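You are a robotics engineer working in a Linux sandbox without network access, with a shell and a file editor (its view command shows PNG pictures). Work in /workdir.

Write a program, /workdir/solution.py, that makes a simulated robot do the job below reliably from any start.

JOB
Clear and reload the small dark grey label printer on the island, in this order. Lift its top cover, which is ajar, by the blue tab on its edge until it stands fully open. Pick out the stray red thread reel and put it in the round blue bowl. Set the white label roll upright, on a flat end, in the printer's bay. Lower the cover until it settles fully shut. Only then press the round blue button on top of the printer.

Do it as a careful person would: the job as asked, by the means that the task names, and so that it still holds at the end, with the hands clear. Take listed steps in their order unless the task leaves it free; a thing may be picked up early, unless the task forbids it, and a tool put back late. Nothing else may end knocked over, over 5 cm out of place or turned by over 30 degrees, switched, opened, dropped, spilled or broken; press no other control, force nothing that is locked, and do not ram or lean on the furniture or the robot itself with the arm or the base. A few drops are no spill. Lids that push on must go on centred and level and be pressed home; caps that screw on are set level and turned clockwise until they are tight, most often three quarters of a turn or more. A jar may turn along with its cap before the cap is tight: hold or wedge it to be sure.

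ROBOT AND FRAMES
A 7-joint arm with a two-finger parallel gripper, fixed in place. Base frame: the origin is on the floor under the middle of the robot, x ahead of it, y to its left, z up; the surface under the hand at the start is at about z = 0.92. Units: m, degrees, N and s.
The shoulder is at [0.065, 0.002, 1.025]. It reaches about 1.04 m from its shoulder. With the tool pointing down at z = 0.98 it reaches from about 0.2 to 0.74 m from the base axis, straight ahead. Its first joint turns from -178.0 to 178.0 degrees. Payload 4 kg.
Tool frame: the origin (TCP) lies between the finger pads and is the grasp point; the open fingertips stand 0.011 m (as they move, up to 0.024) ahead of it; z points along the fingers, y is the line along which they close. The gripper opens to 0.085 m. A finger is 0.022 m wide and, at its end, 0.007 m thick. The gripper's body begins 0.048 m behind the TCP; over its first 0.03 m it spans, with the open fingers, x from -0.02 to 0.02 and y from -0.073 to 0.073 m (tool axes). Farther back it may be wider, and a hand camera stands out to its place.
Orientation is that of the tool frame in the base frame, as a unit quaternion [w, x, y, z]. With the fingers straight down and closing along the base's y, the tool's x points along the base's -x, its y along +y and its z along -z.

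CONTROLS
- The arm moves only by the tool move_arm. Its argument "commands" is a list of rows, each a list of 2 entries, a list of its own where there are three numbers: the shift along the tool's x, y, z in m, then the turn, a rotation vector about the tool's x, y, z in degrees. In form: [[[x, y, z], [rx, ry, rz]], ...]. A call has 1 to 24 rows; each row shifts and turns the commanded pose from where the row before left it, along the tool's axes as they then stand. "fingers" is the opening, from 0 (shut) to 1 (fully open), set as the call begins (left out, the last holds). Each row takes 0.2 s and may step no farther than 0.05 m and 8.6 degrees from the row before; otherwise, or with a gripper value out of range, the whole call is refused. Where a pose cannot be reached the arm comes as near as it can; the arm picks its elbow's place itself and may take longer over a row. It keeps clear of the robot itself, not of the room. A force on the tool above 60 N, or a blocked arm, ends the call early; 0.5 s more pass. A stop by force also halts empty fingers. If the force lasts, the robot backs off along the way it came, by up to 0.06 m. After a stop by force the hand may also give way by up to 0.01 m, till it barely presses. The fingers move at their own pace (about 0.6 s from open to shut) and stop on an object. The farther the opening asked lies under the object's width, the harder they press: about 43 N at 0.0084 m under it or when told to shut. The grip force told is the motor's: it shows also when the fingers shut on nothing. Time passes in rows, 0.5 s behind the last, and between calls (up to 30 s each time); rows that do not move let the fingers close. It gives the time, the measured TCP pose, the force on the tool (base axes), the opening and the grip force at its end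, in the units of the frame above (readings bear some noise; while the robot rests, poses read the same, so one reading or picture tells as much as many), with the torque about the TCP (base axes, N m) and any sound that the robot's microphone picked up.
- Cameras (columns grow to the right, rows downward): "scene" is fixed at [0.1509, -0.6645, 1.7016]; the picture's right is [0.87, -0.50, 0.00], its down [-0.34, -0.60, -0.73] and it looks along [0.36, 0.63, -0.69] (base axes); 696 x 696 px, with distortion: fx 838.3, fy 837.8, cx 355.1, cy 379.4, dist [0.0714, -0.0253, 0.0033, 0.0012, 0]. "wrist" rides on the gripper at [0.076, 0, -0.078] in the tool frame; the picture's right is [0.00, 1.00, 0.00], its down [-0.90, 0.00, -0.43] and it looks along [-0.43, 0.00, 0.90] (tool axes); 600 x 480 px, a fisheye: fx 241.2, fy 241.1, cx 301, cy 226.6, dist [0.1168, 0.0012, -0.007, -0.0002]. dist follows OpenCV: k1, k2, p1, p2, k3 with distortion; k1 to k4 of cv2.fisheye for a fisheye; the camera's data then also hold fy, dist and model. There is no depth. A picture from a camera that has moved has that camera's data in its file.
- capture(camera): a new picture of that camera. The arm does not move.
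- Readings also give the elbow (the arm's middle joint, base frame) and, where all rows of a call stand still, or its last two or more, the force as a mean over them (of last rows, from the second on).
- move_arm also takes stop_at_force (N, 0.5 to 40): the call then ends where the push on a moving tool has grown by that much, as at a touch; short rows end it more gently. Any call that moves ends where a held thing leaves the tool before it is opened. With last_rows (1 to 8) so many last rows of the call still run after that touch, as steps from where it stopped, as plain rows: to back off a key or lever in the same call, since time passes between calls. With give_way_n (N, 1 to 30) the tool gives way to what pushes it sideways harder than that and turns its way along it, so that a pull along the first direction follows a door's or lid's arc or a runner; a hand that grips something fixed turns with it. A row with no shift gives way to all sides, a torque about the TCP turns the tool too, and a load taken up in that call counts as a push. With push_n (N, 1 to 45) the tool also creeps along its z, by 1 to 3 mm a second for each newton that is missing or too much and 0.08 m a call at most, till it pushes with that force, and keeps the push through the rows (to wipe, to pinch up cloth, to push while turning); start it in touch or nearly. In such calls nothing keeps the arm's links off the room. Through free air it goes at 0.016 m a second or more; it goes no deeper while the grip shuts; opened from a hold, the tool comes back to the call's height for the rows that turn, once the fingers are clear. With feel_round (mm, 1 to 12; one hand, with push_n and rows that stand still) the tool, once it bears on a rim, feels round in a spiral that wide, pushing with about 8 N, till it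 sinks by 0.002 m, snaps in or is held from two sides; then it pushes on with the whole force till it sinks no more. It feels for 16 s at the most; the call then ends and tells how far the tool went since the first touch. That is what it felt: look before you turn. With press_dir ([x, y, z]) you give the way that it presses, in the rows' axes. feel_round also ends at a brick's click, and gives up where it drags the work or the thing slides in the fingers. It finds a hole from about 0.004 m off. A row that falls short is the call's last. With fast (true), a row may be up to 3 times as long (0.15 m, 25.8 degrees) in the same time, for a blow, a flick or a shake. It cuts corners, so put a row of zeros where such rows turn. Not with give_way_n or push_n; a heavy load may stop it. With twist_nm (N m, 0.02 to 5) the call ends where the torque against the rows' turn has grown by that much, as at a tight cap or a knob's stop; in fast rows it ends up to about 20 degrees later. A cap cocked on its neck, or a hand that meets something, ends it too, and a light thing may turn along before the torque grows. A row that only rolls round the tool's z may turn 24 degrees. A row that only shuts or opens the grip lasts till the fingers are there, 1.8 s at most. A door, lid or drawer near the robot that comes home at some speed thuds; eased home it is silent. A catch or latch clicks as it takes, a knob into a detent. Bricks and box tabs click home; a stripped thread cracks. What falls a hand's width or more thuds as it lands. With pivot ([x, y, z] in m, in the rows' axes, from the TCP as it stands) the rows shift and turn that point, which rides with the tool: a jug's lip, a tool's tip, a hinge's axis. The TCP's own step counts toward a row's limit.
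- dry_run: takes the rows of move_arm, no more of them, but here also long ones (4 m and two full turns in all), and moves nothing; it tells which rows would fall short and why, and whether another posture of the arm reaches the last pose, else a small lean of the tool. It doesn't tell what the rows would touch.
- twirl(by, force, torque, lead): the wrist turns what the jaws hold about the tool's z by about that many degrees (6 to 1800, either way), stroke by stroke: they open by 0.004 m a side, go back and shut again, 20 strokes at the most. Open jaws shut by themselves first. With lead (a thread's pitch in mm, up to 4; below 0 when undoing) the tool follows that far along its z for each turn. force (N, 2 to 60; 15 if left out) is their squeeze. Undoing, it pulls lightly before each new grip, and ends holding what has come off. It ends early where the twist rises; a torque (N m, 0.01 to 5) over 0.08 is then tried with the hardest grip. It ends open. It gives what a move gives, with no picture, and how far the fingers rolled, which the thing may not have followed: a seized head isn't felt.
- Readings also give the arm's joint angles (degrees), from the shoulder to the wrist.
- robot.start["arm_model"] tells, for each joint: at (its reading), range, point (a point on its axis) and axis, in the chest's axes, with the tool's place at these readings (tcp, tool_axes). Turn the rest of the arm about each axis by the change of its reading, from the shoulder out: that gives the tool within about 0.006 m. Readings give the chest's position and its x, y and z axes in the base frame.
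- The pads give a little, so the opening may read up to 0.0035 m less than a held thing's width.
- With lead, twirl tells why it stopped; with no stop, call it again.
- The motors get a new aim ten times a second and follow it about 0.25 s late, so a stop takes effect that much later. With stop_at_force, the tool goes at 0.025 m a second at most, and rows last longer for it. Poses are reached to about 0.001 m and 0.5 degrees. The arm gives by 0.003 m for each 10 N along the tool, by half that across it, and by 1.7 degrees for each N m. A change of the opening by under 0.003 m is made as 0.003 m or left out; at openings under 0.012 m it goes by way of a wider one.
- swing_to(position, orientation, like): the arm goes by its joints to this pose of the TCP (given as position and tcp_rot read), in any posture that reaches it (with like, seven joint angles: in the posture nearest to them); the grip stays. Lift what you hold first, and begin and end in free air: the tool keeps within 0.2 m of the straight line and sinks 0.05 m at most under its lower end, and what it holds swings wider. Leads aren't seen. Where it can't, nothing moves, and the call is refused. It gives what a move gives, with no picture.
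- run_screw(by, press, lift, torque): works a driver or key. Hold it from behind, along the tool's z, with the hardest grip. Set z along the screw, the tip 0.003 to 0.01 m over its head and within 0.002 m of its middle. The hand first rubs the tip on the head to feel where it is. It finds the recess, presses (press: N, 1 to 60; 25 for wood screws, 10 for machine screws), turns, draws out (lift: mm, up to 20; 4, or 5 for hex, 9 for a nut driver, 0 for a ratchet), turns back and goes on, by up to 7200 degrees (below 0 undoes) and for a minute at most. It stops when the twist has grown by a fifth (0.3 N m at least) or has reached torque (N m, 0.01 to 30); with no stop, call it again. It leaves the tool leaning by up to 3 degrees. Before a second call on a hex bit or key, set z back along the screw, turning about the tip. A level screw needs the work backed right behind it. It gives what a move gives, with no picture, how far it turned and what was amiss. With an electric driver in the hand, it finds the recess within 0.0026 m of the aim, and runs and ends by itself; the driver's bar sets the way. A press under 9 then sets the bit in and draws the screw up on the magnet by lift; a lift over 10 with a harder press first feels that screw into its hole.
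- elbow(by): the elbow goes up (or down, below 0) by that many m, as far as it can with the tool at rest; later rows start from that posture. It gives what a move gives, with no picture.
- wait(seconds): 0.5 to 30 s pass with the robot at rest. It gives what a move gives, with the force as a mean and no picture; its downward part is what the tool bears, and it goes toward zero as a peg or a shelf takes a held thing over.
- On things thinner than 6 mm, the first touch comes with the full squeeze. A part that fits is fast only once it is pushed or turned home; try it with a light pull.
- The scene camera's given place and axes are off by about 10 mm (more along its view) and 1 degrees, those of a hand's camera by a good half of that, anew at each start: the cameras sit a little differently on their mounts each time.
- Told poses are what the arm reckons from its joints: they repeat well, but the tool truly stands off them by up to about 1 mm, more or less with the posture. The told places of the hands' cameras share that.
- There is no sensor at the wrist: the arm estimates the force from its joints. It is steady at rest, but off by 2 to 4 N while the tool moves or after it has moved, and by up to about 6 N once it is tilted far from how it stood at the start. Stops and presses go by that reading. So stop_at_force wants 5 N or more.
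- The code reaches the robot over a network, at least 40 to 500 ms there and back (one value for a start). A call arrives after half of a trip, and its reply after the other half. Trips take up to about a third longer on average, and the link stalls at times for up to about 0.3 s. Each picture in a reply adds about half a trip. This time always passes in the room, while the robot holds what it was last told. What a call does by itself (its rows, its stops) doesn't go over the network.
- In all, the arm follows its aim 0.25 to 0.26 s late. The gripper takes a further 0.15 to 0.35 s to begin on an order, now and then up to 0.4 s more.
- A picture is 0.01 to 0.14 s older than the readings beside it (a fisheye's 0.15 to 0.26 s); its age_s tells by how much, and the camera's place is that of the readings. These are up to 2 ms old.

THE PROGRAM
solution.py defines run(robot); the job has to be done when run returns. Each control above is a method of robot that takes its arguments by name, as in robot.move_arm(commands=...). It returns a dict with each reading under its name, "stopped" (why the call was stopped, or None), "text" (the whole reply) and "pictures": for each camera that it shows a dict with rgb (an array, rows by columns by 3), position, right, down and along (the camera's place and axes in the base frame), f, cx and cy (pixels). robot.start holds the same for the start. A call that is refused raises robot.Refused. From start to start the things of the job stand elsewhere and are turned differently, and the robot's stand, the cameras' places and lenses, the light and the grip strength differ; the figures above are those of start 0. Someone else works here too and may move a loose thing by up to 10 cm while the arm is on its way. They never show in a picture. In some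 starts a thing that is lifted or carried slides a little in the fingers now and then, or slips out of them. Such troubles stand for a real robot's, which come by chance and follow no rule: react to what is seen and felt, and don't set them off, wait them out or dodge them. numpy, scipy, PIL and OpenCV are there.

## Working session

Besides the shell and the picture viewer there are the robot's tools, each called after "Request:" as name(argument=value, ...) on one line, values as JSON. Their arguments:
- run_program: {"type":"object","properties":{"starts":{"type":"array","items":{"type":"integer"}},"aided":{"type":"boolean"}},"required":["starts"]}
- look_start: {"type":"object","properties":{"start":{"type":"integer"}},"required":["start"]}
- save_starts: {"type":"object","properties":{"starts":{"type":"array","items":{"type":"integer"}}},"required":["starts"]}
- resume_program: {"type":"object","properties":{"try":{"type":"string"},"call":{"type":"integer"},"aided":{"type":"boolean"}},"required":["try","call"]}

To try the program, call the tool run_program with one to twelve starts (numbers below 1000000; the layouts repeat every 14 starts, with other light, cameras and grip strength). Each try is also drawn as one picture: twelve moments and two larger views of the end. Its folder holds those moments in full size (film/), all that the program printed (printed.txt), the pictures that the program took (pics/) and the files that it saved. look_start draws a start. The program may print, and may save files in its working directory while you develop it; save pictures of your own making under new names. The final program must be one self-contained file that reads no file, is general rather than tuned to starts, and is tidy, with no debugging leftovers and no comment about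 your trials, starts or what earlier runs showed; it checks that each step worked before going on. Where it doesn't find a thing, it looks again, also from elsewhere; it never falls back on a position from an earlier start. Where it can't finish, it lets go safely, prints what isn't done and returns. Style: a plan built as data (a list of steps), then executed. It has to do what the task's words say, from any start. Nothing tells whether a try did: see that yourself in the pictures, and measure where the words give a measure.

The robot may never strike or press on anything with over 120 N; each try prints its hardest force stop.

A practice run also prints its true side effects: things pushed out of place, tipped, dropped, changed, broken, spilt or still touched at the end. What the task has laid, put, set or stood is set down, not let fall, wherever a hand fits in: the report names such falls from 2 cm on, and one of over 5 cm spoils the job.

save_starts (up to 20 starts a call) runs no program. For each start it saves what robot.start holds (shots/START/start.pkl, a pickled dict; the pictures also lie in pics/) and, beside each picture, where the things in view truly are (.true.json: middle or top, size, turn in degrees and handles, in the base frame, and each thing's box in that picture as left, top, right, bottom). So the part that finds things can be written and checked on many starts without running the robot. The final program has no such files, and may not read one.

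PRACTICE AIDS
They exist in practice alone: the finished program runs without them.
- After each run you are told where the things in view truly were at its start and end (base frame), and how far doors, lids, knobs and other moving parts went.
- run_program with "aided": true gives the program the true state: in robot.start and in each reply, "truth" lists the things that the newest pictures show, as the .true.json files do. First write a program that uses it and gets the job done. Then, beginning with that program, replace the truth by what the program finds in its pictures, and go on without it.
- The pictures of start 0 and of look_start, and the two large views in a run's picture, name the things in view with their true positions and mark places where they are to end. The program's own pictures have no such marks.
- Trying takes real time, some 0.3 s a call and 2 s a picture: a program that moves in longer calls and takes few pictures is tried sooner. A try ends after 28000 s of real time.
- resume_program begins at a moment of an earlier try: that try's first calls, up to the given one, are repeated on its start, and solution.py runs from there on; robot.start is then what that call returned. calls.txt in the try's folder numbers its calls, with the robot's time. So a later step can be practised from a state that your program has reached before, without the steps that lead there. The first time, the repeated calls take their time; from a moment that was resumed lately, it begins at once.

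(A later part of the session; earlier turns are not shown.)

```bash
cd /workdir && ls && cat build.sh && wc -l src/*.py && cat src/head.py src/hand.py
```

```text
__pycache__
build.sh
cam.py
dev.py
exp1.py
exp2.py
lib0.py
my
part.py
pics
runs
sheet.py
shots
show_truth.py
solution.py
src
start0
stats.py
summ.py
t_bay.py
t_c.py
t_cf.py
t_core.py
t_fp.py
t_lie.py
t_mv.py
t_off.py
t_prof.py
t_rf.py
t_roll.py
t_v.py
t_v2.py
t_view.py
t_wb.py
#!/bin/bash
cd /workdir
cat src/head.py src/hand.py src/eyes.py src/job.py > part.py
if [ "$1" = final ]; then grep -v '# DEV$' part.py > solution.py; else cat part.py ${1:+src/$1.py} src/logger.py > solution.py; fi
python -m py_compile solution.py
   75 src/aided.py
   34 src/corner.py
  408 src/eyes.py
  163 src/hand.py
   15 src/head.py
  565 src/job.py
   20 src/lay.py
   36 src/logger.py
 1316 total
"""Clears and reloads the label printer, finding everything with the hand camera.

The job is the list PLAN at the end of this file. Each step has an action and a check, and is
tried afresh when the check fails or something moves, slips or is in the way.
"""

from collections import namedtuple
from itertools import chain, product

import cv2
import numpy as np
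from scipy.optimize import least_squares
from scipy.spatial.transform import Rotation


# ---------------------------------------------------------------- the arm

DOWN = np.diag([-1.0, 1.0, -1.0])    # fingers down, hand camera on the robot's side
UP = np.array([0.0, 0.0, 1.0])
FULL_GAP = 0.085
WRIST_BEHIND_TCP = 0.31
WRIST_REACH = 0.715                  # from the shoulder, with the elbow still a little bent
MOST_TWIST = 172.0                   # the last joint cannot pass through 180 degrees
CAMERA_INWARD = 165.0                # the twist that puts the hand camera on the robot's side


class Trouble(Exception):
    """A step did not go as planned; it may be tried again."""


def turn(axis, degrees):
    return Rotation.from_rotvec(np.radians(degrees) * np.asarray(axis, float)).as_matrix()


def wrap(degrees):
    return (degrees + 180.0) % 360.0 - 180.0


def heading(vector):
    return np.degrees(np.arctan2(vector[1], vector[0]))


def level(degrees):
    """The level unit vector with this heading."""
    return turn(UP, degrees)[:, 0]


def at_height(point, z):
    return np.array([point[0], point[1], z])


def apart(a, b):
    """The distance between two points as seen from above."""
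    return float(np.hypot(a[0] - b[0], a[1] - b[1]))


def tip_length(gap):
    """How far the fingertips stand ahead of the TCP: they swing forward as they close."""
    return np.sqrt(0.0575 ** 2 - (gap / 2 - 0.0057) ** 2) - 0.033


def hand_outline(gap):
    """Corners of the slim part of the fingers, and of the hand behind it, from between the fingertips."""
    def mirrored(*corners):
        return np.array([(sx * x, sy * y, -back) for x, y, back in corners for sx in (-1, 1) for sy in (-1, 1)])

    pad, camera = gap / 2, [(0.1, -0.025, -0.09), (0.1, 0.025, -0.09)]
    return (mirrored((0.011, pad + 0.007, 0.0), (0.007, pad + 0.014, 0.006), (0.007, pad + 0.014, 0.026)),
            np.vstack([mirrored((0.018, pad + 0.031, 0.044), (0.02, 0.07, 0.09), (0.04, 0.02, 0.1)), camera]))


class Hand:
    """Turns poses in the base frame into the relative rows that the arm takes."""

    def __init__(self, robot):
        self.robot = robot
        self.reply = robot.start
        self.shoulder = np.array(self.reply["chest position"]) + self.reply["arm_model"]["point"][1]
        self.sounds = []
        self.p, self.R = self.measured()

    def measured(self):
        return (np.array(self.reply["position"], float),
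                Rotation.from_quat(np.roll(self.reply["tcp_rot"], -1)).as_matrix())

    @property
    def gap(self):
        return self.reply["finger_gap"]

    def bearing(self, p):
        return heading(p - self.shoulder)

    def twist(self, p, yaw):
        """About where the last joint stands when the tool at p has this yaw."""
        return wrap(yaw - self.bearing(p) + 180.0)

    def twisted(self, p, twist=CAMERA_INWARD):
        """Fingers down at p, with the last joint at about this angle."""
        return turn(UP, twist + self.bearing(p) - 180.0) @ DOWN

    def facing(self, p, yaw):
        """Fingers down at p, as near to this yaw as the wrist allows."""
        return self.twisted(p, np.clip(self.twist(p, yaw), -MOST_TWIST, MOST_TWIST))

    def within_reach(self, p, R):
        """R, with the fingers leaning outward as far as it takes to reach p."""
        axis = np.cross(level(self.bearing(p)), UP)
        for lean in range(0, 50):
            leaning = turn(axis, lean) @ R
            if np.linalg.norm(p - WRIST_BEHIND_TCP * leaning[:, 2] - self.shoulder) < WRIST_REACH:
                break
        return leaning

    def split(self, p, R):
        """An attitude as twist and lean (a rotation vector), which can be blended safely."""
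        axis = np.cross(-UP, R[:, 2])
        lean = axis / max(np.linalg.norm(axis), 1e-9) * np.arccos(np.clip(-R[2, 2], -1, 1))
        upright = Rotation.from_rotvec(-lean).as_matrix() @ R
        return self.twist(p, heading(-upright[:, 0])), lean

    def follow(self, poses, step=0.04, **options):
        """Goes through the poses on straight lines. Returns why it stopped early, or None."""
        rows, p, R = [], self.p, self.R
        for goal, attitude in poses:
            spin = Rotation.from_matrix(R.T @ attitude).as_rotvec()
            n = int(max(np.linalg.norm(goal - p) / step, np.degrees(np.linalg.norm(spin)) / 8.0)) + 1
            shift = (goal - p) / n
            for _ in range(n):
                row = [(R.T @ shift).tolist(), np.degrees(spin / n).tolist()]
                p, R = p + shift, R @ Rotation.from_rotvec(spin / n).as_matrix()
                rows.append((row, p, R))
        for first in range(0, len(rows), 24):
            batch = rows[first:first + 24]
            self.take(self.robot.move_arm(commands=[row for row, _, _ in batch], **options))
            _, self.p, self.R = batch[-1]
            p, R = self.measured()
            off = np.linalg.norm(p - self.p)
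            skew = np.degrees(Rotation.from_matrix(R.T @ self.R).magnitude())
            stop = self.reply["stopped"]
            if stop or np.linalg.norm(self.reply["force"]) < 4.0:    # else the arm is sprung off its aim
                self.p, self.R = p, R
                if stop or off > 0.008 or skew > 2.5:
                    return stop or "the arm fell short"
        return None

    def take(self, reply):
        self.reply = reply
        self.sounds += [line for line in reply["text"].splitlines() if line.startswith("heard")]

    def move(self, p, R=None, **options):
        return self.follow([(np.asarray(p, float), self.R if R is None else R)], **options)

    def fly(self, p, R, step=0.035, **options):
        """Crosses free air to p without winding the wrist past its limit or overstretching."""
        (twist0, lean0), (twist1, lean1) = self.split(self.p, self.R), self.split(p, R)
        n = int(max(np.linalg.norm(p - self.p) / step, abs(twist1 - twist0) / 7.0,
                    np.degrees(np.linalg.norm(lean1 - lean0)) / 6.0)) + 1
        poses = []
        for share in np.linspace(0, 1, n + 1)[1:]:
            q = self.p + share * (p - self.p)
            room = min(0.25, apart(p, self.shoulder) + 1 - share, apart(self.p, self.shoulder) + share)
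            q = q + level(self.bearing(q)) * max(0.0, room - apart(q, self.shoulder))
            yaw = twist0 + share * (twist1 - twist0) + self.bearing(q) - 180.0
            lean = Rotation.from_rotvec(lean0 + share * (lean1 - lean0)).as_matrix()
            poses.append((q, self.within_reach(q, lean @ turn(UP, yaw) @ DOWN)))
        return self.follow(poses, step=0.049, **options)

    def set_gap(self, gap):
        still = [[[0.0, 0.0, 0.0], [0.0, 0.0, 0.0]]]
        self.take(self.robot.move_arm(commands=still * 3, fingers=min(1.0, gap / FULL_GAP)))

    def swing(self, p):
        """Takes up a plain elbow-up posture at p, whatever the posture before."""
        R, bearing = self.twisted(p), self.bearing(p)
        quaternion = np.roll(Rotation.from_matrix(R).as_quat(), 1)
        self.take(self.robot.swing_to(position=p.tolist(), orientation=quaternion.tolist(),
                                      like=[bearing - 15, 8, -20, 72, 3, 100, CAMERA_INWARD]))
        self.p, self.R = p, R
```

```bash
cd /workdir && cat src/eyes.py
```

```text
# ---------------------------------------------------------------- seeing

COUNTER = 0.92
COUNTER_TINT = np.array([1.05, 1.0, 0.875])
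SIDES = np.array([level(angle)[:2] for angle in range(0, 360, 15)]).T


def circle(centre, axis, radius, n=32):
    axis = axis / np.linalg.norm(axis)
    u = np.cross(axis, np.eye(3)[np.argmin(np.abs(axis))])
    u /= np.linalg.norm(u)
    angles = np.linspace(0, 2 * np.pi, n, endpoint=False)[:, None]
    return centre + radius * (np.cos(angles) * u + np.sin(angles) * np.cross(axis, u))


def cylinder(centre, axis, radius, length):
    return np.vstack([circle(centre + end * length / 2 * axis, axis, radius) for end in (-1, 1)])


def extent(pixels):
    """How far an outline reaches in each of 24 directions; convex shapes are compared by this."""
    return (pixels @ SIDES).max(axis=0)


def rms(values):
    return float(np.sqrt(np.mean(np.square(values))))


def balanced(rgb):
    """The picture without its colour cast, judged by the beige counter that fills most of it."""
    lit = rgb[(rgb[..., 1] > 90) & (rgb.max(axis=-1) < 250)]
    gains = COUNTER_TINT / np.median(lit / lit[:, 1:2], axis=0) if len(lit) else 1.0
    return np.ascontiguousarray(np.clip(rgb * np.clip(gains, 0.8, 1.25), 0, 255), np.uint8)


def disc(width):
    return cv2.getStructuringElement(cv2.MORPH_ELLIPSE, (width, width))


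class Blob:
    """A patch of one colour in a picture."""

    def __init__(self, outline):
        self.outline, self.is_core = cv2.convexHull(outline.astype(np.float32))[:, 0].astype(float), False
        self.filled = cv2.contourArea(outline.astype(np.float32)) / cv2.contourArea(self.outline.astype(np.float32))
        self.extent = extent(self.outline)
        self.middle = 2 * SIDES @ self.extent / SIDES.shape[1]
        widths = self.extent + np.roll(self.extent, SIDES.shape[1] // 2)
        self.length, self.width = widths.max(), widths.min()

    def spokes(self):
        return self.outline[np.argmax(self.outline @ SIDES, axis=0)] - self.middle


class View:
    """A picture of the fisheye hand camera. mount corrects the camera's told place and axes."""

    def __init__(self, picture, mount):
        self.picture, self.mount = picture, mount
        self.rgb = balanced(np.asarray(picture["rgb"], np.float32))
        self.hsv = cv2.cvtColor(cv2.GaussianBlur(self.rgb, (0, 0), 0.7), cv2.COLOR_RGB2HSV)
        self.focal = np.array([picture["f"], picture["fy"]])
        self.middle = np.array([picture["cx"], picture["cy"]])

    def pose(self):
        axes = np.array([self.picture[name] for name in ("right", "down", "along")]).T
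        return (self.picture["position"] + axes @ self.mount[:3],
                axes @ Rotation.from_rotvec(self.mount[3:]).as_matrix())

    def bend(self, angle):
        return angle * np.polyval([*self.picture["dist"][::-1], 1.0], angle ** 2)

    def project(self, points):
        eye, axes = self.pose()
        q = (points - eye) @ axes
        aside = np.maximum(np.hypot(q[..., 0], q[..., 1]), 1e-9)
        scale = self.bend(np.minimum(np.arctan2(aside, q[..., 2]), 1.5)) / aside
        return q[..., :2] * scale[..., None] * self.focal + self.middle

    def on_level(self, pixel, z):
        """The point at height z that this pixel shows."""
        eye, axes = self.pose()
        flat = (pixel - self.middle) / self.focal
        bent, angles = max(np.linalg.norm(flat), 1e-9), np.linspace(0, 1.5, 300)
        angle = np.interp(bent, self.bend(angles), angles)
        ray = axes @ np.append(flat / bent * np.sin(angle), np.cos(angle))
        return eye + ray * (z - eye[2]) / min(ray[2], -1e-3)

    def pixel_size(self, point):
        return np.linalg.norm(point - self.pose()[0]) / self.focal[0]

    def sample(self, image, points):
        """The image's values where a 2-D grid of points shows."""
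        return self.pick(image.astype(np.float32), self.project(points))

    @staticmethod
    def pick(image, pixels):
        return cv2.remap(image, pixels.astype(np.float32), None, cv2.INTER_LINEAR)

    def misfit(self, points, blob):
        return extent(self.project(points)) - blob.extent

    def blobs(self, strength):
        """The patches where strength is above zero, outlined to a third of a pixel."""
        fine = cv2.resize(strength.astype(np.float32), None, fx=3, fy=3, interpolation=cv2.INTER_LINEAR)
        outlines, nesting = cv2.findContours((fine > 0).astype(np.uint8), cv2.RETR_CCOMP, cv2.CHAIN_APPROX_SIMPLE)
        return [Blob((outline[:, 0] - 1) / 3.0) for i, outline in enumerate(outlines)
                if nesting[0, i, 3] < 0 and cv2.contourArea(outline) > 9 * 12]

    def channels(self):
        return np.moveaxis(self.rgb.astype(np.float32), -1, 0)

    def cyan_blobs(self):
        red, green, blue = self.channels()
        strength = np.minimum(blue - 1.35 * red - 22, green - 0.5 * (red + blue) + 4)
        return self.blobs(cv2.morphologyEx(strength, cv2.MORPH_CLOSE, disc(5)))    # over the lettering

    def red_blobs(self):
        red, green, blue = self.channels()
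        return self.blobs(np.minimum(red - 1.5 * green - 6, 0.13 * red + 4 - np.abs(green - blue)))

    def warmth(self):
        """The smoothed picture, and how much redder than blue it is."""
        rgb = cv2.GaussianBlur(self.rgb.astype(np.float32), (0, 0), 0.6)
        return rgb, (rgb[..., 0] - rgb[..., 2]) / (rgb[..., 0] + rgb[..., 2] + 20)

    def white_blobs(self):
        """Solid white patches with crisp edges, which the glare on the counter lacks."""
        (rgb, warmth), patches = self.warmth(), []
        for limit in (0.06, 0.04, 0.02):
            white = np.minimum(np.minimum(limit - warmth, warmth + 0.09), (rgb[..., 1] - 125) / 500)
            for blob in self.blobs(cv2.morphologyEx(white, cv2.MORPH_OPEN, disc(5))):
                if blob.filled < 0.9 or any(np.all(blob.middle @ SIDES < patch.extent) for patch in patches):
                    continue
                spokes = blob.spokes()
                step = 2.0 * spokes / np.linalg.norm(spokes, axis=1, keepdims=True)
                inner, outer = (self.pick(rgb, blob.middle + (spokes + side * step)[None])[0] for side in (-1, 1))
                if np.percentile(inner[:, 2] - outer[:, 2], 25) > 18:
                    patches.append(blob)
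        return patches

    def core_blobs(self):
        """Tan patches with even white all round them: the card core in one end of the roll."""
        rgb, warmth = self.warmth()
        above_rim = warmth - cv2.morphologyEx(warmth, cv2.MORPH_OPEN, disc(45))
        cores = []
        for blob in self.blobs(above_rim - np.maximum(0.05, 0.5 * cv2.dilate(above_rim, disc(5)))):
            if blob.length > 60:
                continue
            core, rim = (self.pick(rgb, blob.middle + share * blob.spokes()[None])[0] + 1 for share in (0.4, 1.85))
            white = np.median(rim, axis=0)
            red, green, blue = np.median(core, axis=0) / white
            tan = 0.65 < red < 1.02 and 0.78 < green / red < 0.97 and 0.5 < blue / red < 0.83
            even = np.ptp(rim[:, 2] / rim[:, 0]) < 0.12 and np.abs(rim[:, 2] / white[2] - 1).max() < 0.2
            if tan and even and white[1] > 70 and 0.76 < white[2] / white[0] < 1.2:
                blob.is_core = True
                cores.append(blob)
        return cores


# ---------------------------------------------------------------- the printer

ACROSS = np.array([0.0, 1.0, 0.0])
MOST_MISFIT = 1.2                               # pixels
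HINGE_HEIGHT = 0.063
BUTTON = np.array([-0.106, -0.030, 0.003])      # middle of its top, in the printer's frame
BAY = np.array([-0.043, 0.0, -0.051])           # middle of its floor
BAY_HALF = np.array([0.037, 0.045])
TAB_OUT, TAB_TOP, TAB_UNDER = 0.084, 0.0055, -0.001
BUTTON_SHAPE = cylinder(BUTTON - 0.002 * UP, UP, 0.0091, 0.004)
TAB_SHAPE = np.array([[-TAB_OUT, 0.0, 0.0022] + np.array([x, y, z]) * ([0.0024, 0.0188, 0.0017] + 0.0015 * face)
                      for x in (-1, 1) for y in (-1, 1) for z in (-1, 1) for face in np.eye(3)])


class Printer:
    """The printer's frame lies on the middle of the hinge: x to the back, y to the left, z up."""

    def __init__(self, hinge, yaw, cover):
        self.hinge, self.yaw, self.cover = np.array(hinge), yaw, cover
        self.axes = turn(UP, yaw)

    def point(self, local):
        return self.hinge + np.asarray(local) @ self.axes.T

    def on_cover(self, local, angle):
        return self.point(np.asarray(local) @ turn(ACROSS, angle).T)

    def shapes(self):
        return self.point(BUTTON_SHAPE), self.on_cover(TAB_SHAPE, self.cover)

    def has_in_bay(self, point):
        offset = (point - self.hinge) @ self.axes - BAY
        return bool(np.all(np.abs(offset[:2]) < BAY_HALF) and offset[2] < 0.05)

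    def room_for(self, fingers, body):
        """The least distance of finger points from the bay's walls, and of the rest from deck and cover."""
        fingers, body = ((points - self.hinge) @ self.axes for points in (fingers, body))
        return min((BAY_HALF - np.abs(fingers - BAY)[:, :2]).min(), body[:, 2].min() + 0.003,
                   -0.006 - (body @ turn(ACROSS, self.cover) @ UP).max())

    def sightings(self, view, within):
        """(view, part, blob) for the button (part 0) and the tab (part 1) where they are expected."""
        blobs, found = view.cyan_blobs(), []
        for part, shape in enumerate(self.shapes()):
            errors = [rms(view.misfit(shape, blob)) * view.pixel_size(shape[0]) for blob in blobs]
            if blobs and min(errors) < within:
                found.append((view, part, blobs[int(np.argmin(errors))]))
        return found

    def cover_seen(self, view):
        """The cover's angle in this view, or None if the tab doesn't show."""
        seen = np.array([blob.extent for blob in view.cyan_blobs()]).reshape(-1, SIDES.shape[1])
        fits = []
        for angle in np.arange(-4.0, 116.0, 0.25):
            tab = self.on_cover(TAB_SHAPE, angle)
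            errors = np.sqrt(np.mean((seen - extent(view.project(tab))) ** 2, axis=1))
            fits.append((errors.min(initial=np.inf) * view.pixel_size(tab[0]), angle))
        error, angle = min(fits)
        return angle if error < 0.0025 else None

    def lamp_lit(self, view):
        deck = np.stack(np.meshgrid(np.arange(-0.125, -0.09, 0.001), np.arange(-0.015, 0.045, 0.001),
                                    [-0.003]), axis=-1)[:, :, 0]
        red, green, _ = np.moveaxis(view.sample(view.rgb, self.point(deck)), -1, 0)
        return np.count_nonzero((green > red + 10) & (green > np.median(green) + 60)) > 8


def fit_printer(guess, sightings, mount=None, height=None):
    """The printer that explains the sightings best, and the error left in pixels.

    With mount given, the camera's seat on the hand is fitted as well, in place; with height, the hinge keeps it."""
    def posed(x):
        return Printer(at_height(x / 1000, height or x[2] / 1000), x[3], x[4])

    def errors(x):
        expected = [[(x[2] / 1000 - COUNTER - HINGE_HEIGHT) / 0.0015]]
        if mount is not None:
            mount[:] = x[5:] / 1000
            expected += [mount[:3] / 0.006, mount[3:] / 0.01]
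        shapes = posed(x).shapes()
        misfits = 0.5 * np.array([view.misfit(shapes[part], blob) for view, part, blob in sightings])
        if height:    # sizes aren't needed then, and a patch looks smaller against a bright ground
            misfits -= misfits.mean(axis=1, keepdims=True)
        return np.concatenate([misfits.ravel()] + expected)

    start = np.r_[guess.hinge * 1000, guess.yaw, guess.cover, [] if mount is None else mount * 1000]
    x = least_squares(errors, start, loss="soft_l1", f_scale=0.5, max_nfev=40).x
    error = 2 * rms(errors(x)[:SIDES.shape[1] * len(sightings)])
    return posed(x), error if -5 < x[4] < 116 else np.inf


def spot_printer(view):
    """The printer, from a round and a bar-shaped blue patch that stand like its button and tab."""
    blobs, guesses = view.cyan_blobs(), []
    for button in blobs:
        place = view.on_level(button.middle, COUNTER + HINGE_HEIGHT + BUTTON[2])
        if not 0.013 < button.length * view.pixel_size(place) < 0.025 or button.width < 0.55 * button.length:
            continue
        for tab in (blob for blob in blobs if blob.length > 2.2 * blob.width):
            for angle in range(0, 111, 5):
                offset = turn(ACROSS, angle) @ [-TAB_OUT, 0.0, 0.0] - BUTTON
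                seen = view.on_level(tab.middle, place[2] + offset[2]) - place
                if abs(np.linalg.norm(seen) - np.linalg.norm(offset)) < 0.012:
                    yaw = wrap(heading(seen) - heading(offset))
                    guess = Printer(place - turn(UP, yaw) @ BUTTON, yaw, angle)
                    guesses.append((rms(view.misfit(guess.shapes()[1], tab)), guess,
                                    [(view, 0, button), (view, 1, tab)]))
    if not guesses:
        return None
    printer, error = fit_printer(*min(guesses, key=lambda guess: guess[0])[1:])
    return printer if error < MOST_MISFIT else None


# ---------------------------------------------------------------- the loose things

BOWL_RADIUS, BOWL_HEIGHT, BOWL_FLOOR = 0.054, 0.056, 0.006
CORE_RADIUS = 0.008


def spot_bowl(view):
    """The middle of the pale blue bowl's rim, or None."""
    pale = cv2.inRange(view.hsv, (92, 32, 80), (112, 128, 255)) / 255.0
    rim, steps = COUNTER + BOWL_HEIGHT, np.arange(-0.4, 0.4, 0.004)
    ground = at_height(view.pose()[0], rim) + np.stack(np.meshgrid(steps, steps, [0.0]), axis=-1)[:, :, 0]
    radius = 0.004 * np.hypot(*np.mgrid[-17:18, -17:18])
    inside, outside = (radius > 0.03) & (radius < 0.05), (radius > 0.058) & (radius < 0.068)
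    score = cv2.filter2D(view.sample(pale, ground), -1, inside / inside.sum() - outside / outside.sum())
    if score.max() < 0.4:
        return None
    centre = ground.reshape(-1, 3)[np.argmax(score)]
    spokes, radii = circle(np.zeros(3), UP, 1.0, 72), np.arange(0.03, 0.075, 0.0005)
    for _ in range(2):
        along = view.sample(pale, centre + spokes[:, None] * radii[:, None])
        drop = cv2.filter2D(along, -1, np.r_[np.ones(8), -np.ones(8)][None] / 8)
        edge = (centre + spokes * radii[np.argmax(drop, axis=1), None])[drop.max(axis=1) > 0.6, :2]
        if len(edge) < 30:
            return None
        fit = least_squares(lambda c: np.linalg.norm(edge - c, axis=1) - BOWL_RADIUS, centre[:2],
                            loss="cauchy", f_scale=0.002)
        centre = at_height(fit.x, rim)
    return centre if np.count_nonzero(np.abs(fit.fun) < 0.005) >= 36 else None


class Thing:
    """A short cylinder, the reel or the roll, at a place and with its axis in some direction."""

    name = radius = None
    sizes = None                     # of its outline: the greatest length, the least and greatest width
    length, tolerance = 0.04, 0.002

    def __init__(self, centre, axis=UP):
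        self.centre, self.axis = np.array(centre, float), axis / np.linalg.norm(axis)
        self.shows_core = False

    @property
    def upright(self):
        return abs(self.axis[2]) > 0.85

    @property
    def half_height(self):
        return self.length / 2 * abs(self.axis[2]) + self.radius * np.hypot(*self.axis[:2])

    def body(self, margin=0.0):
        return cylinder(self.centre, self.axis, self.radius + margin, self.length + 2 * margin)

    def misfit(self, view, blob):
        if not blob.is_core:
            return view.misfit(self.body(), blob)
        end = np.sign(self.axis @ (view.pose()[0] - self.centre)) * self.length / 2
        return view.misfit(circle(self.centre + end * self.axis, self.axis, CORE_RADIUS), blob)

    @classmethod
    def spot(cls, view, z, near=None):
        """(place, blob) for each patch that could be this thing with its middle at about height z."""
        found = []
        for blob in cls.blobs(view):
            place = view.on_level(blob.middle, z + cls.length / 2 * blob.is_core)
            size = view.pixel_size(place)
            longest, narrowest, widest = (0.026, 0.003, 0.024) if blob.is_core else cls.sizes
            if (blob.length * size < longest and narrowest < blob.width * size < widest
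                    and blob.length * size > 0.011 and (near is None or apart(place, near) < 0.15)):
                found.append((at_height(place, z), blob))
        return sorted(found, key=lambda item: (not item[1].is_core,
                                               -item[1].width if near is None else apart(item[0], near)))

    @classmethod
    def fit(cls, near, sightings):
        """The pose, standing or lying, that explains (view, blob) pairs best, and its error in metres."""
        def posed(x):
            return cls(x[:3] / 100, level(10 * x[3]) if len(x) > 3 else UP)

        def errors(x):
            thing = posed(x)
            return np.concatenate([thing.misfit(view, blob) for view, blob in sightings])

        fits = [least_squares(errors, np.r_[near * 100, start], loss="cauchy", f_scale=1.0, max_nfev=30)
                for start in ([], [0.0], [4.5], [9.0], [13.5])]
        best = min(fits, key=lambda fit: fit.cost * (1.0 if len(fit.x) == 3 else 1.15))
        print("costs", [round(f.cost, 1) for f in fits], [round(f.x[-1] * 10) for f in fits[1:]])  # DEV
        thing = posed(best.x)
        thing.shows_core = any(blob.is_core for _, blob in sightings)
        return thing, np.median(np.abs(best.fun)) * sightings[0][0].pixel_size(thing.centre)

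    def shifted_to(self, view):
        """This thing moved sideways to where the view shows it, or None if it doesn't show like that."""
        for _, blob in self.spot(view, self.centre[2], self.centre)[:1]:
            def moved(x):
                return type(self)(at_height(x / 100, self.centre[2]), self.axis)

            fit = least_squares(lambda x: moved(x).misfit(view, blob), self.centre[:2] * 100,
                                loss="cauchy", f_scale=1.5)
            if np.median(np.abs(fit.fun)) * view.pixel_size(moved(fit.x).centre) < 1.5 * self.tolerance:
                return moved(fit.x)
        return None


class Reel(Thing):
    name, radius, sizes = "reel", 0.014, (0.065, 0.02, 0.045)

    @staticmethod
    def blobs(view):
        return view.red_blobs()


class Roll(Thing):
    name, radius, sizes = "roll", 0.022, (0.08, 0.034, 0.066)

    @staticmethod
    def blobs(view):
        cores = view.core_blobs()
        return cores + [blob for blob in view.white_blobs()
                        if not any(np.all(core.extent < blob.extent) for core in cores)]


def clutter(views, points, ignore=None):
    """For each point of a 2-D grid, from 0 to 1: how sure the views are that it isn't bare counter."""
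    scores = []
    for view in views:
        counter = cv2.inRange(view.hsv, (8, 18, 95), (35, 115, 255)) > 0
        white = cv2.inRange(view.hsv, (0, 0, 170), (180, 30, 255)) > 0
        edges = cv2.dilate(cv2.Canny(view.rgb, 90, 170), np.ones((5, 5), np.uint8)) > 0
        busy = np.where(edges | ~(counter | white), 1.0, np.where(counter, 0.0, 0.2)).astype(np.float32)
        if ignore is not None:
            cv2.fillConvexPoly(busy, cv2.convexHull(view.project(ignore).astype(np.int32)), 0.0)
        scores.append(1.0 - view.sample(1.0 - busy, points))
    return np.min(scores, axis=0)
```

```bash
cd /workdir && sed -n 1,420p src/job.py
```

```text
# ---------------------------------------------------------------- the job

CARRY, OVER_COVER, HOVER, LOOKOUT = 1.06, 1.14, 1.12, 1.2       # heights of the TCP
LOOKOUTS = [(10, 0.36), (-30, 0.42), (-65, 0.36), (45, 0.36), (-45, 0.55), (-10, 0.52), (25, 0.52)]
FRONT_VIEWS = [((-0.075, 0.0, 0.1), 0), ((-0.05, 0.03, 0.1), -50), ((-0.085, -0.03, 0.1), -110)]
SIDE_VIEWS = [((-0.005, -0.04, 0.135), -90), ((0.025, -0.07, 0.135), -70), ((-0.03, -0.02, 0.135), -110),
              ((0.005, -0.08, 0.135), -90)]
CAGE = 0.02                          # the gap in which the tab rides loosely between the fingertips
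HALF_OPEN, FULLY_OPEN = 45.0, 110.0
SQUEEZE = 0.012                      # how far under a thing's width the fingers are told to close
LEAST_ROOM = 0.003                   # between the fingers and the walls of the bay
SLIDE = 1.5                          # how much farther aside the fingers go down for a grip by their edges
DESCENT = 0.075                      # the last stretch down, gone by feel
PUSHES = (13, 25, 40)                # N; a catch or key is pressed no harder than it takes
TIP_OVER = 62.0                      # degrees; raised this far, a lying roll falls onto its end

Grip = namedtuple("Grip", "cost R width gap shift turned")


class Job:
    """What the robot knows about the things, and the actions and checks that the plan is made of."""

    def __init__(self, robot):
        self.robot, self.hand = robot, Hand(robot)
        self.mount = np.zeros(6)
        self.printer = self.hinge_height = self.bowl = self.held = self.grip = self.taken_at = self.missed_at = None
        self.last_seen, self.blocked = {}, []
        self.printer_known = self.latched = self.clicked = self.flipped = False

    # -- getting about

    def holding(self):
        return (self.held is not None and self.hand.reply["grip_force"] > 8
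                and self.hand.gap > self.grip.width - SQUEEZE + 0.003)

    def expect(self, stop):
        """Raises Trouble if a move was cut short or what the hand carried is gone."""
        if self.held is not None:
            self.last_seen[type(self.held)] = self.hand.p
            if not self.holding():
                raise Trouble(f"the {self.held.name} slipped out of the fingers")
        if stop:
            raise Trouble(stop)

    def clear_height(self, a, b):
        if self.printer is None:
            return OVER_COVER
        edge = self.printer.on_cover([[-TAB_OUT, y, 0.0] for y in (-0.05, 0.0, 0.05)], self.printer.cover)
        near = min(apart(point, on_way) for point in edge for on_way in np.linspace(a, b, 30)) < 0.06
        return OVER_COVER if near and self.printer.cover > 35 else CARRY

    def rise(self, z):
        hand = self.hand
        if hand.p[2] < z - 0.002:
            self.expect(hand.fly(at_height(hand.p, z), hand.R, step=0.02))

    def travel(self, p, R, gap=None):
        """Rises, crosses over what stands on the counter, and comes down to p."""
        hand = self.hand
        height = self.clear_height(hand.p, p)
        self.rise(height)
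        fingers = {} if gap is None else {"fingers": gap / FULL_GAP}
        self.expect(hand.fly(at_height(p, max(p[2], height)), R, step=0.02 if self.held else 0.035, **fingers))
        if p[2] < height:
            self.expect(hand.fly(p, R, step=0.025))

    def feel_down(self, p, force, step=0.004):
        """Goes down to p or to the first touch that is felt twice. Returns the height reached."""
        hand = self.hand
        for _ in range(4):
            before = hand.p[2]
            stop = hand.move(p, hand.within_reach(p, hand.R), step=step, stop_at_force=force)
            self.expect(None)
            if not stop or hand.p[2] < p[2] + 0.014 or before - hand.p[2] < 0.003:
                break
        return hand.p[2]

    def press(self, point, step):
        """Presses down on point with shut fingers, harder each time, until it clicks."""
        hand, top = self.hand, point + tip_length(0.0) * UP
        heard = len(hand.sounds)
        for force in PUSHES:
            hand.move(top - 0.018 * UP, step=step, stop_at_force=force)
            if any("click" in sound for sound in hand.sounds[heard:]):
                return True
        return False

    # -- looking

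    def look(self):
        self.hand.take(self.robot.wait(seconds=0.5))
        return View(self.robot.capture(camera="wrist")["pictures"]["wrist"], self.mount)

    def look_from(self, p, R):
        self.travel(p, R, None if self.held else FULL_GAP)
        return self.look()

    def views(self, hint=None):
        """Pictures from over the hint, if there is one, and then from all round, nearest first."""
        hand = self.hand
        if hint is not None:
            yield self.look_from(at_height(hint, HOVER), hand.twisted(hint))
        places = [at_height(hand.shoulder + reach * level(bearing), LOOKOUT) for bearing, reach in LOOKOUTS]
        while places:
            places.sort(key=lambda place: -apart(place, hand.p))
            p = places.pop()
            yield self.look_from(p, hand.twisted(p))

    def printer_views(self):
        """Pictures of the printer from where its tab doesn't show against blue things behind it."""
        for offset, yaw in FRONT_VIEWS if self.printer.cover < HALF_OPEN else SIDE_VIEWS:
            p = self.printer.point(offset)
            yield self.look_from(p, self.hand.facing(p, self.printer.yaw + yaw))

    def refit_printer(self, sightings, view):
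        """Adds what the view shows to the sightings and to the fit, provided that it all agrees."""
        more, before = sightings + self.printer.sightings(view, 0.02), self.mount.copy()
        if {part for _, part, _ in more} == {0, 1}:
            printer, error = fit_printer(self.printer, more, None if self.hinge_height else self.mount, self.hinge_height)
            print("refit", printer.hinge, round(printer.yaw, 2), round(printer.cover, 2), len(more), round(error, 2))  # DEV
            if error < MOST_MISFIT:
                self.printer, sightings[:] = printer, more
            else:
                self.mount[:] = before

    def find_printer(self):
        """Spots the printer and measures it from several sides, the first time with the camera's seat."""
        views = chain(self.printer_views() if self.printer else (), self.views())
        spotted, sightings = next(filter(None, map(spot_printer, views)), None), []
        if spotted is None:
            raise Trouble("the printer is not in sight")
        self.printer = spotted
        for view in self.printer_views():
            self.refit_printer(sightings, view)
        if len(sightings) >= 4 and self.printer.cover < HALF_OPEN:
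            p, R = self.beside_tab(0.05)
            self.refit_printer(sightings, self.look_from(p - 0.02 * self.printer.axes[:, 1], R))
        print("fit", self.printer.hinge, self.printer.yaw, self.printer.cover, len(sightings), 0, self.mount)  # DEV
        if len(sightings) < 6:
            self.printer = None
            self.mount *= self.hinge_height is not None
            raise Trouble("the pictures of the printer don't agree")
        self.printer_known, self.hinge_height = True, self.printer.hinge[2]

    def confirm_printer(self, view):
        if not any(part == 0 for _, part, _ in self.printer.sightings(view, 0.0025)):
            self.printer_known = False
            raise Trouble("the printer is not where it was")

    def cover_angle(self):
        """Measures the cover's angle from the side, where the tab shows against the counter."""
        hand, printer = self.hand, self.printer
        expected = -TAB_OUT * np.cos(np.radians(printer.cover))
        for x, yaw in ((0.7 * expected - 0.025, -90), (-0.03, -90), (-0.12, -70)):
            p = printer.point((x, -0.04, 0.135))
            view = self.look_from(p, hand.facing(p, printer.yaw + yaw))
            angle = printer.cover_seen(view)
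            print("cover", angle)  # DEV
            if angle is not None:
                self.confirm_printer(view)
                printer.cover = angle
                return angle
        self.printer_known = False
        raise Trouble("the cover's tab is not in sight")

    def find_bowl(self):
        for view in self.views(self.bowl):
            bowl = spot_bowl(view)
            if bowl is not None and apart(bowl, self.hand.p) > 0.05:
                bowl = spot_bowl(self.look_from(at_height(bowl, HOVER), self.hand.twisted(bowl)))
            if bowl is not None:
                print("bowl", bowl)  # DEV
                self.bowl = bowl
                return
        raise Trouble("the bowl is not in sight")

    def measure(self, kind, near):
        """The reel or roll near this place, from two to four pictures, and those pictures."""
        p, sightings = at_height(near, HOVER), []
        for taken, turned in enumerate((0, 90, 135, 45), start=1):
            view = self.look_from(p, self.hand.twisted(p, CAMERA_INWARD - turned))
            for near, blob in kind.spot(view, near[2], near)[:1]:
                sightings.append((view, blob))
            if taken - len(sightings) >= 2:
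                break
            if len(sightings) < 2:
                continue
            thing, error = kind.fit(near, sightings)
            in_bay = self.printer.has_in_bay(thing.centre)    # there the shade hides its foot
            raised = thing.centre[2] - thing.half_height - (self.printer.point(BAY)[2] if in_bay else COUNTER)
            print("measure", kind.name, thing.centre, thing.axis, len(sightings), error)  # DEV
            if error < kind.tolerance and -0.01 < raised < 0.08:
                thing.centre[2] -= raised if raised < (0.016 if in_bay else 0.007) else 0.0
                self.last_seen[kind] = thing.centre
                return thing, [view for view, _ in sightings]
        return None, []

    def leads(self, kind):
        """Places worth a close look: where it was last seen, then what the lookouts show, surest first."""
        z, doubtful = COUNTER + kind.length / 2, []
        if kind in self.last_seen:
            yield at_height(self.last_seen[kind], z)
        for view in self.views():
            spotted = [(place, blob) for place, blob in kind.spot(view, z)
                       if 0.15 < apart(place, self.hand.shoulder) < 0.75]
            yield from (place for place, blob in spotted if blob.is_core)
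            doubtful += [place for place, blob in spotted if not blob.is_core]
        yield from sorted(doubtful, key=lambda place: -sum(apart(place, other) < 0.03 for other in doubtful))

    def find(self, kind):
        tried = []
        for place in self.leads(kind):
            if len(tried) < 6 and all(apart(place, other) > 0.03 for other in tried):
                tried.append(place)
                thing, views = self.measure(kind, place)
                if thing is not None:
                    return thing, views
        raise Trouble(f"the {kind.name} is not in sight")

    # -- the cover

    def at_cover(self, angle, finger, out, above):
        """The pose with a fingertip (-1 the lower, 1 the upper, 0 between them) at a place on the cover."""
        printer = self.printer
        pitch = np.interp(angle, [25, FULLY_OPEN], [55, 84])
        R = printer.axes @ turn(ACROSS, pitch - 90) @ turn(UP, -90) @ DOWN
        upward = printer.axes @ turn(ACROSS, pitch) @ UP
        tip = printer.on_cover([-out, 0.0, above], angle)
        return tip - finger * CAGE / 2 * upward - tip_length(CAGE) * R[:, 2], R

    def beside_tab(self, back):
        """The pose with the tab between the fingertips, drawn back from there by this much."""
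        angle = self.printer.cover
        pitch = np.interp(angle, [25, FULLY_OPEN], [55, 84])
        p, R = self.at_cover(angle, 0, 0.078, 0.001 - 0.002 * (pitch - angle) / 30)
        return p + back * self.printer.axes @ turn(ACROSS, max(angle, pitch)) @ [-1.0, 0.0, 0.0], R

    def swing_cover(self, to, finger, above):
        """Takes the tab loosely between the fingertips and leads it along its arc with one of them."""
        hand, start = self.hand, self.printer.cover
        self.travel(*self.beside_tab(0.035), gap=CAGE)
        self.confirm_printer(self.look())
        self.expect(hand.move(*self.beside_tab(0.0), step=0.004, stop_at_force=8))
        arc = [self.at_cover(angle, finger, 0.082, above) for angle in np.linspace(start, to, 22)]
        hand.follow(arc, step=0.01, stop_at_force=25)

    def open_cover(self):
        self.swing_cover(FULLY_OPEN + 2, -1, TAB_UNDER)
        self.printer.cover = FULLY_OPEN
        self.hand.move(*self.beside_tab(0.0), step=0.001)
        self.hand.move(*self.beside_tab(0.035), step=0.01)

    def cover_is_open(self):
        return self.cover_angle() > FULLY_OPEN - 5

    def shut_cover(self):
        hand, printer = self.hand, self.printer
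        if self.cover_angle() > 22:
            self.swing_cover(15, 1, TAB_TOP - 0.001)
            hand.move(hand.p - 0.04 * hand.R[:, 2] + 0.003 * UP, step=0.01)
            printer.cover = 15.0
            if self.cover_angle() > 22:
                raise Trouble("the cover didn't come down")
        tab = printer.point([-TAB_OUT + 0.003, 0.0, TAB_TOP])
        self.travel(tab + 0.07 * UP, hand.facing(tab, printer.yaw), gap=0.0)
        self.latched = self.press(tab, step=0.003)
        print("latched", self.latched, hand.p - tab)  # DEV

    def cover_is_shut(self):
        return self.cover_angle() < (6.0 if self.latched else 2.0)

    # -- the reel and the roll

    def plain_grips(self, thing, step=15):
        """The ways to close on a thing from above. Lying, turned 0 has the camera where its axis points."""
        hand, centre = self.hand, thing.centre
        first = hand.twist(centre, self.printer.yaw if thing.upright else heading(-thing.axis))
        for turned in range(0, 360, step if thing.upright else 90):
            twist = np.clip(wrap(first - turned), -MOST_TWIST, MOST_TWIST)
            cost, width, shift = 0.0002 * (MOST_TWIST - twist), 2 * thing.radius, np.zeros(3)
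            R = hand.twisted(centre, twist)
            cost += 0.5 * sum(apart(centre, place) < 0.01 and closing @ R[:, 1] > 0.95 for place, closing in self.blocked)
            if not thing.upright:
                cost, shift = cost + (0.0, 0.25, 0.15, 0.25)[turned // 90], -0.008 * UP
                width = thing.length if turned % 180 else width
            yield Grip(cost, R, width, width + 0.024, shift, turned)

    def room(self, thing, grip):
        """How far the hand stays from the walls of the bay and from the cover."""
        if not self.printer.has_in_bay(thing.centre):
            return np.inf
        return self.printer.room_for(*(thing.centre + grip.shift + points @ grip.R.T
                                       for points in hand_outline(grip.gap)))

    def grips_in_bay(self, thing, grip):
        """Narrower variants of a grip, charged for coming near the walls or the cover."""
        if type(thing) is Reel and thing.upright and grip.turned == 0:
            grip = grip._replace(R=grip.R @ turn(ACROSS, -12))    # leaning, it gets to a far bowl upright
        for play in (0.02, 0.012):
            narrow = grip._replace(gap=grip.width + play, shift=grip.shift + 0.002 * UP * (not thing.upright))
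            tightness = max(0.0, 2 * LEAST_ROOM - self.room(thing, narrow))
            yield narrow._replace(cost=grip.cost + 100 * tightness - 8 * play)

    def choose_grip(self, thing, views):
        """The grip for which the fingers have the most room."""
        span = thing.radius + np.arange(0.008, 0.04, 0.003)
        patch = np.stack(np.meshgrid(np.arange(-0.015, 0.016, 0.003), np.r_[span, -span], [0.01, -0.01, -0.03]), -1)
        grips = []
        for grip in self.plain_grips(thing):
            if self.printer.has_in_bay(thing.centre):
                grips += self.grips_in_bay(thing, grip)
            else:
                under_fingers = thing.centre + patch.reshape(len(patch), -1, 3) @ grip.R.T
                grips.append(grip._replace(cost=grip.cost + clutter(views, under_fingers, thing.body(0.004)).mean()))
        best = min(grips, key=lambda grip: grip.cost)
        print("grip", round(best.cost, 3), best.turned, best.R[:, 2], best.gap, best.shift, self.room(thing, best))  # DEV
        return best

    def edge_grip(self, thing, inward):
        """For a thing by a wall of the bay: a shallow grip, if need be leaning and by the edges of the pads."""
        grips, higher = [], (0.007 if thing.upright else 0.002) * UP
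        for plain, aside, lean, forward in product(self.plain_grips(thing, step=5), (0.0, 0.004, 0.008),
                                                   (0, 12, 24), (0, 6, 12)):
            out = np.sign(plain.R[:, 0] @ inward) * plain.R[:, 0]
            R = turn(self.printer.axes[:, 1], -forward) @ turn(np.cross(UP, out), lean) @ plain.R
            grip = plain._replace(R=R, gap=plain.width + 0.007, shift=plain.shift + aside * out + higher)
            going_down, gripping, leaving = (self.room(thing, grip._replace(shift=grip.shift + offset))
                                             for offset in (SLIDE * aside * out, 0.0, inward))
            room = min(going_down, gripping + 0.003, leaving + 0.003)    # moving level, it may brush a wall
            grips.append((room - 0.01 * grip.cost - 0.00005 * (lean + forward), grip))
        best = max(grips, key=lambda scored: scored[0])[1]
        print("edge grip", best.turned, best.R[:, 2], best.shift, self.room(thing, best))  # DEV
        return best

    def take(self, thing, grip):
        """Checks from close by that the thing is still there, and closes the fingers on it.

        For a grip beside the thing's middle they go down farther beside it and then slide in."""
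        hand = self.hand
        R = hand.within_reach(thing.centre + 0.02 * UP, grip.R)
        p = thing.centre + grip.shift - tip_length(grip.width) * R[:, 2]
        beside = p + SLIDE * at_height(grip.shift, 0.0)
        self.travel(beside + 0.05 * UP, R, gap=grip.gap)
        seen = thing.shifted_to(self.look())
        print("pick", None if seen is None else seen.centre)  # DEV
        measured_twice = self.missed_at is not None and apart(self.missed_at, thing.centre) < 0.004
        if not measured_twice and (seen is None or apart(seen.centre, thing.centre) > 0.006):
            self.missed_at = thing.centre
            raise Trouble(f"the {thing.name} doesn't show where it was")
        if self.feel_down(beside, 8, step=0.005) > p[2] + 0.008:
            self.blocked.append((thing.centre, R[:, 1]))
            raise Trouble(f"the fingers met something on the way down to the {thing.name}")
        if apart(beside, p) > 0.001:
            hand.move(p, step=0.002, stop_at_force=8)
        hand.set_gap(grip.width - SQUEEZE)
        self.held, self.grip, self.taken_at = thing, grip, (hand.p, hand.R)
        if not self.holding():
            raise Trouble(f"the fingers didn't get hold of the {thing.name}")

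    def draw_from_wall(self, thing):
        """Moves a thing toward the middle of the bay. That can nudge the printer, so it is measured anew."""
        hand, axes = self.hand, self.printer.axes
        inward = axes @ ((self.printer.point(BAY) - thing.centre) @ axes * [0.5 if thing.upright else 1.0, 1.0, 0.0])
        self.printer_known = False
        self.take(thing, self.edge_grip(thing, inward))
        goal, attitude = hand.p + inward, hand.R
        self.expect(hand.follow([(hand.p + 0.004 * UP, attitude), (goal + 0.004 * UP, attitude)], step=0.004))
        self.feel_down(goal - 0.005 * UP, 6, step=0.002)
        self.let_go()
        self.last_seen[type(thing)] = thing.centre + inward

    def pick(self, thing, grip):
        if self.room(thing, grip) < LEAST_ROOM:
            self.draw_from_wall(thing)
            raise Trouble(f"the {thing.name} had to be drawn away from the bay's wall first")
        self.take(thing, grip)
        self.rise(CARRY)

    def lane(self, goal):
        """Corners of a way to goal over the bare counter before the printer, not over other things."""
        printer = self.printer
        start, end, bowl = ((point - printer.hinge) @ printer.axes for point in (self.hand.p, goal, self.bowl))
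        x = -0.17
        if type(self.held) is Roll and abs(bowl[0] - x) < 0.09 and (bowl[1] - start[1]) * (end[1] - bowl[1]) > 0:
            x = bowl[0] - 0.09
        if abs(start[1] - end[1]) < 0.1:
            return []
        return [at_height(printer.point((x, point[1], 0.0)), CARRY) for point in (start, end) if point[0] > x]

    def carry(self, floor, R):
        """Brings the held thing over floor, standing as it stood, with the hand turned like R."""
        hand, (taken_p, taken_R) = self.hand, self.taken_at
        spin = turn(UP, heading(R[:, 1]) - heading(taken_R[:, 1]))
        p = floor + (self.held.half_height + DESCENT) * UP + spin @ (taken_p - self.held.centre) * [0, 0, 1]
        R = hand.within_reach(p - DESCENT * UP, spin @ taken_R)
        p -= tip_length(self.grip.width) * R[:, 2] * [1, 1, 0]
        for corner in self.lane(p):
            self.travel(corner, turn(UP, hand.bearing(corner) - hand.bearing(p)) @ R)
        self.travel(p, R)

    def set_down(self):
        """Lowers the held thing until it bears on what lies under it, and lets go."""
        due = self.hand.p - DESCENT * UP
        reached = self.feel_down(due - 0.01 * UP, 6)
        print("set_down", reached - due[2], self.hand.reply["force"])  # DEV
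        if reached > due[2] + 0.02:
            raise Trouble(f"the {self.held.name} met something on the way down")
        self.let_go()

    def let_go(self):
        hand, self.held = self.hand, None
        hand.set_gap(self.grip.width + 0.01)
        hand.fly(hand.p + 0.045 * UP, hand.R, step=0.01)

    def free_place(self):
        """Bare counter before the printer, with room to its right for the hand lying low."""
        hand, printer = self.hand, self.printer
        p = at_height(printer.point((-0.27, -0.12, 0.0)), LOOKOUT)
```

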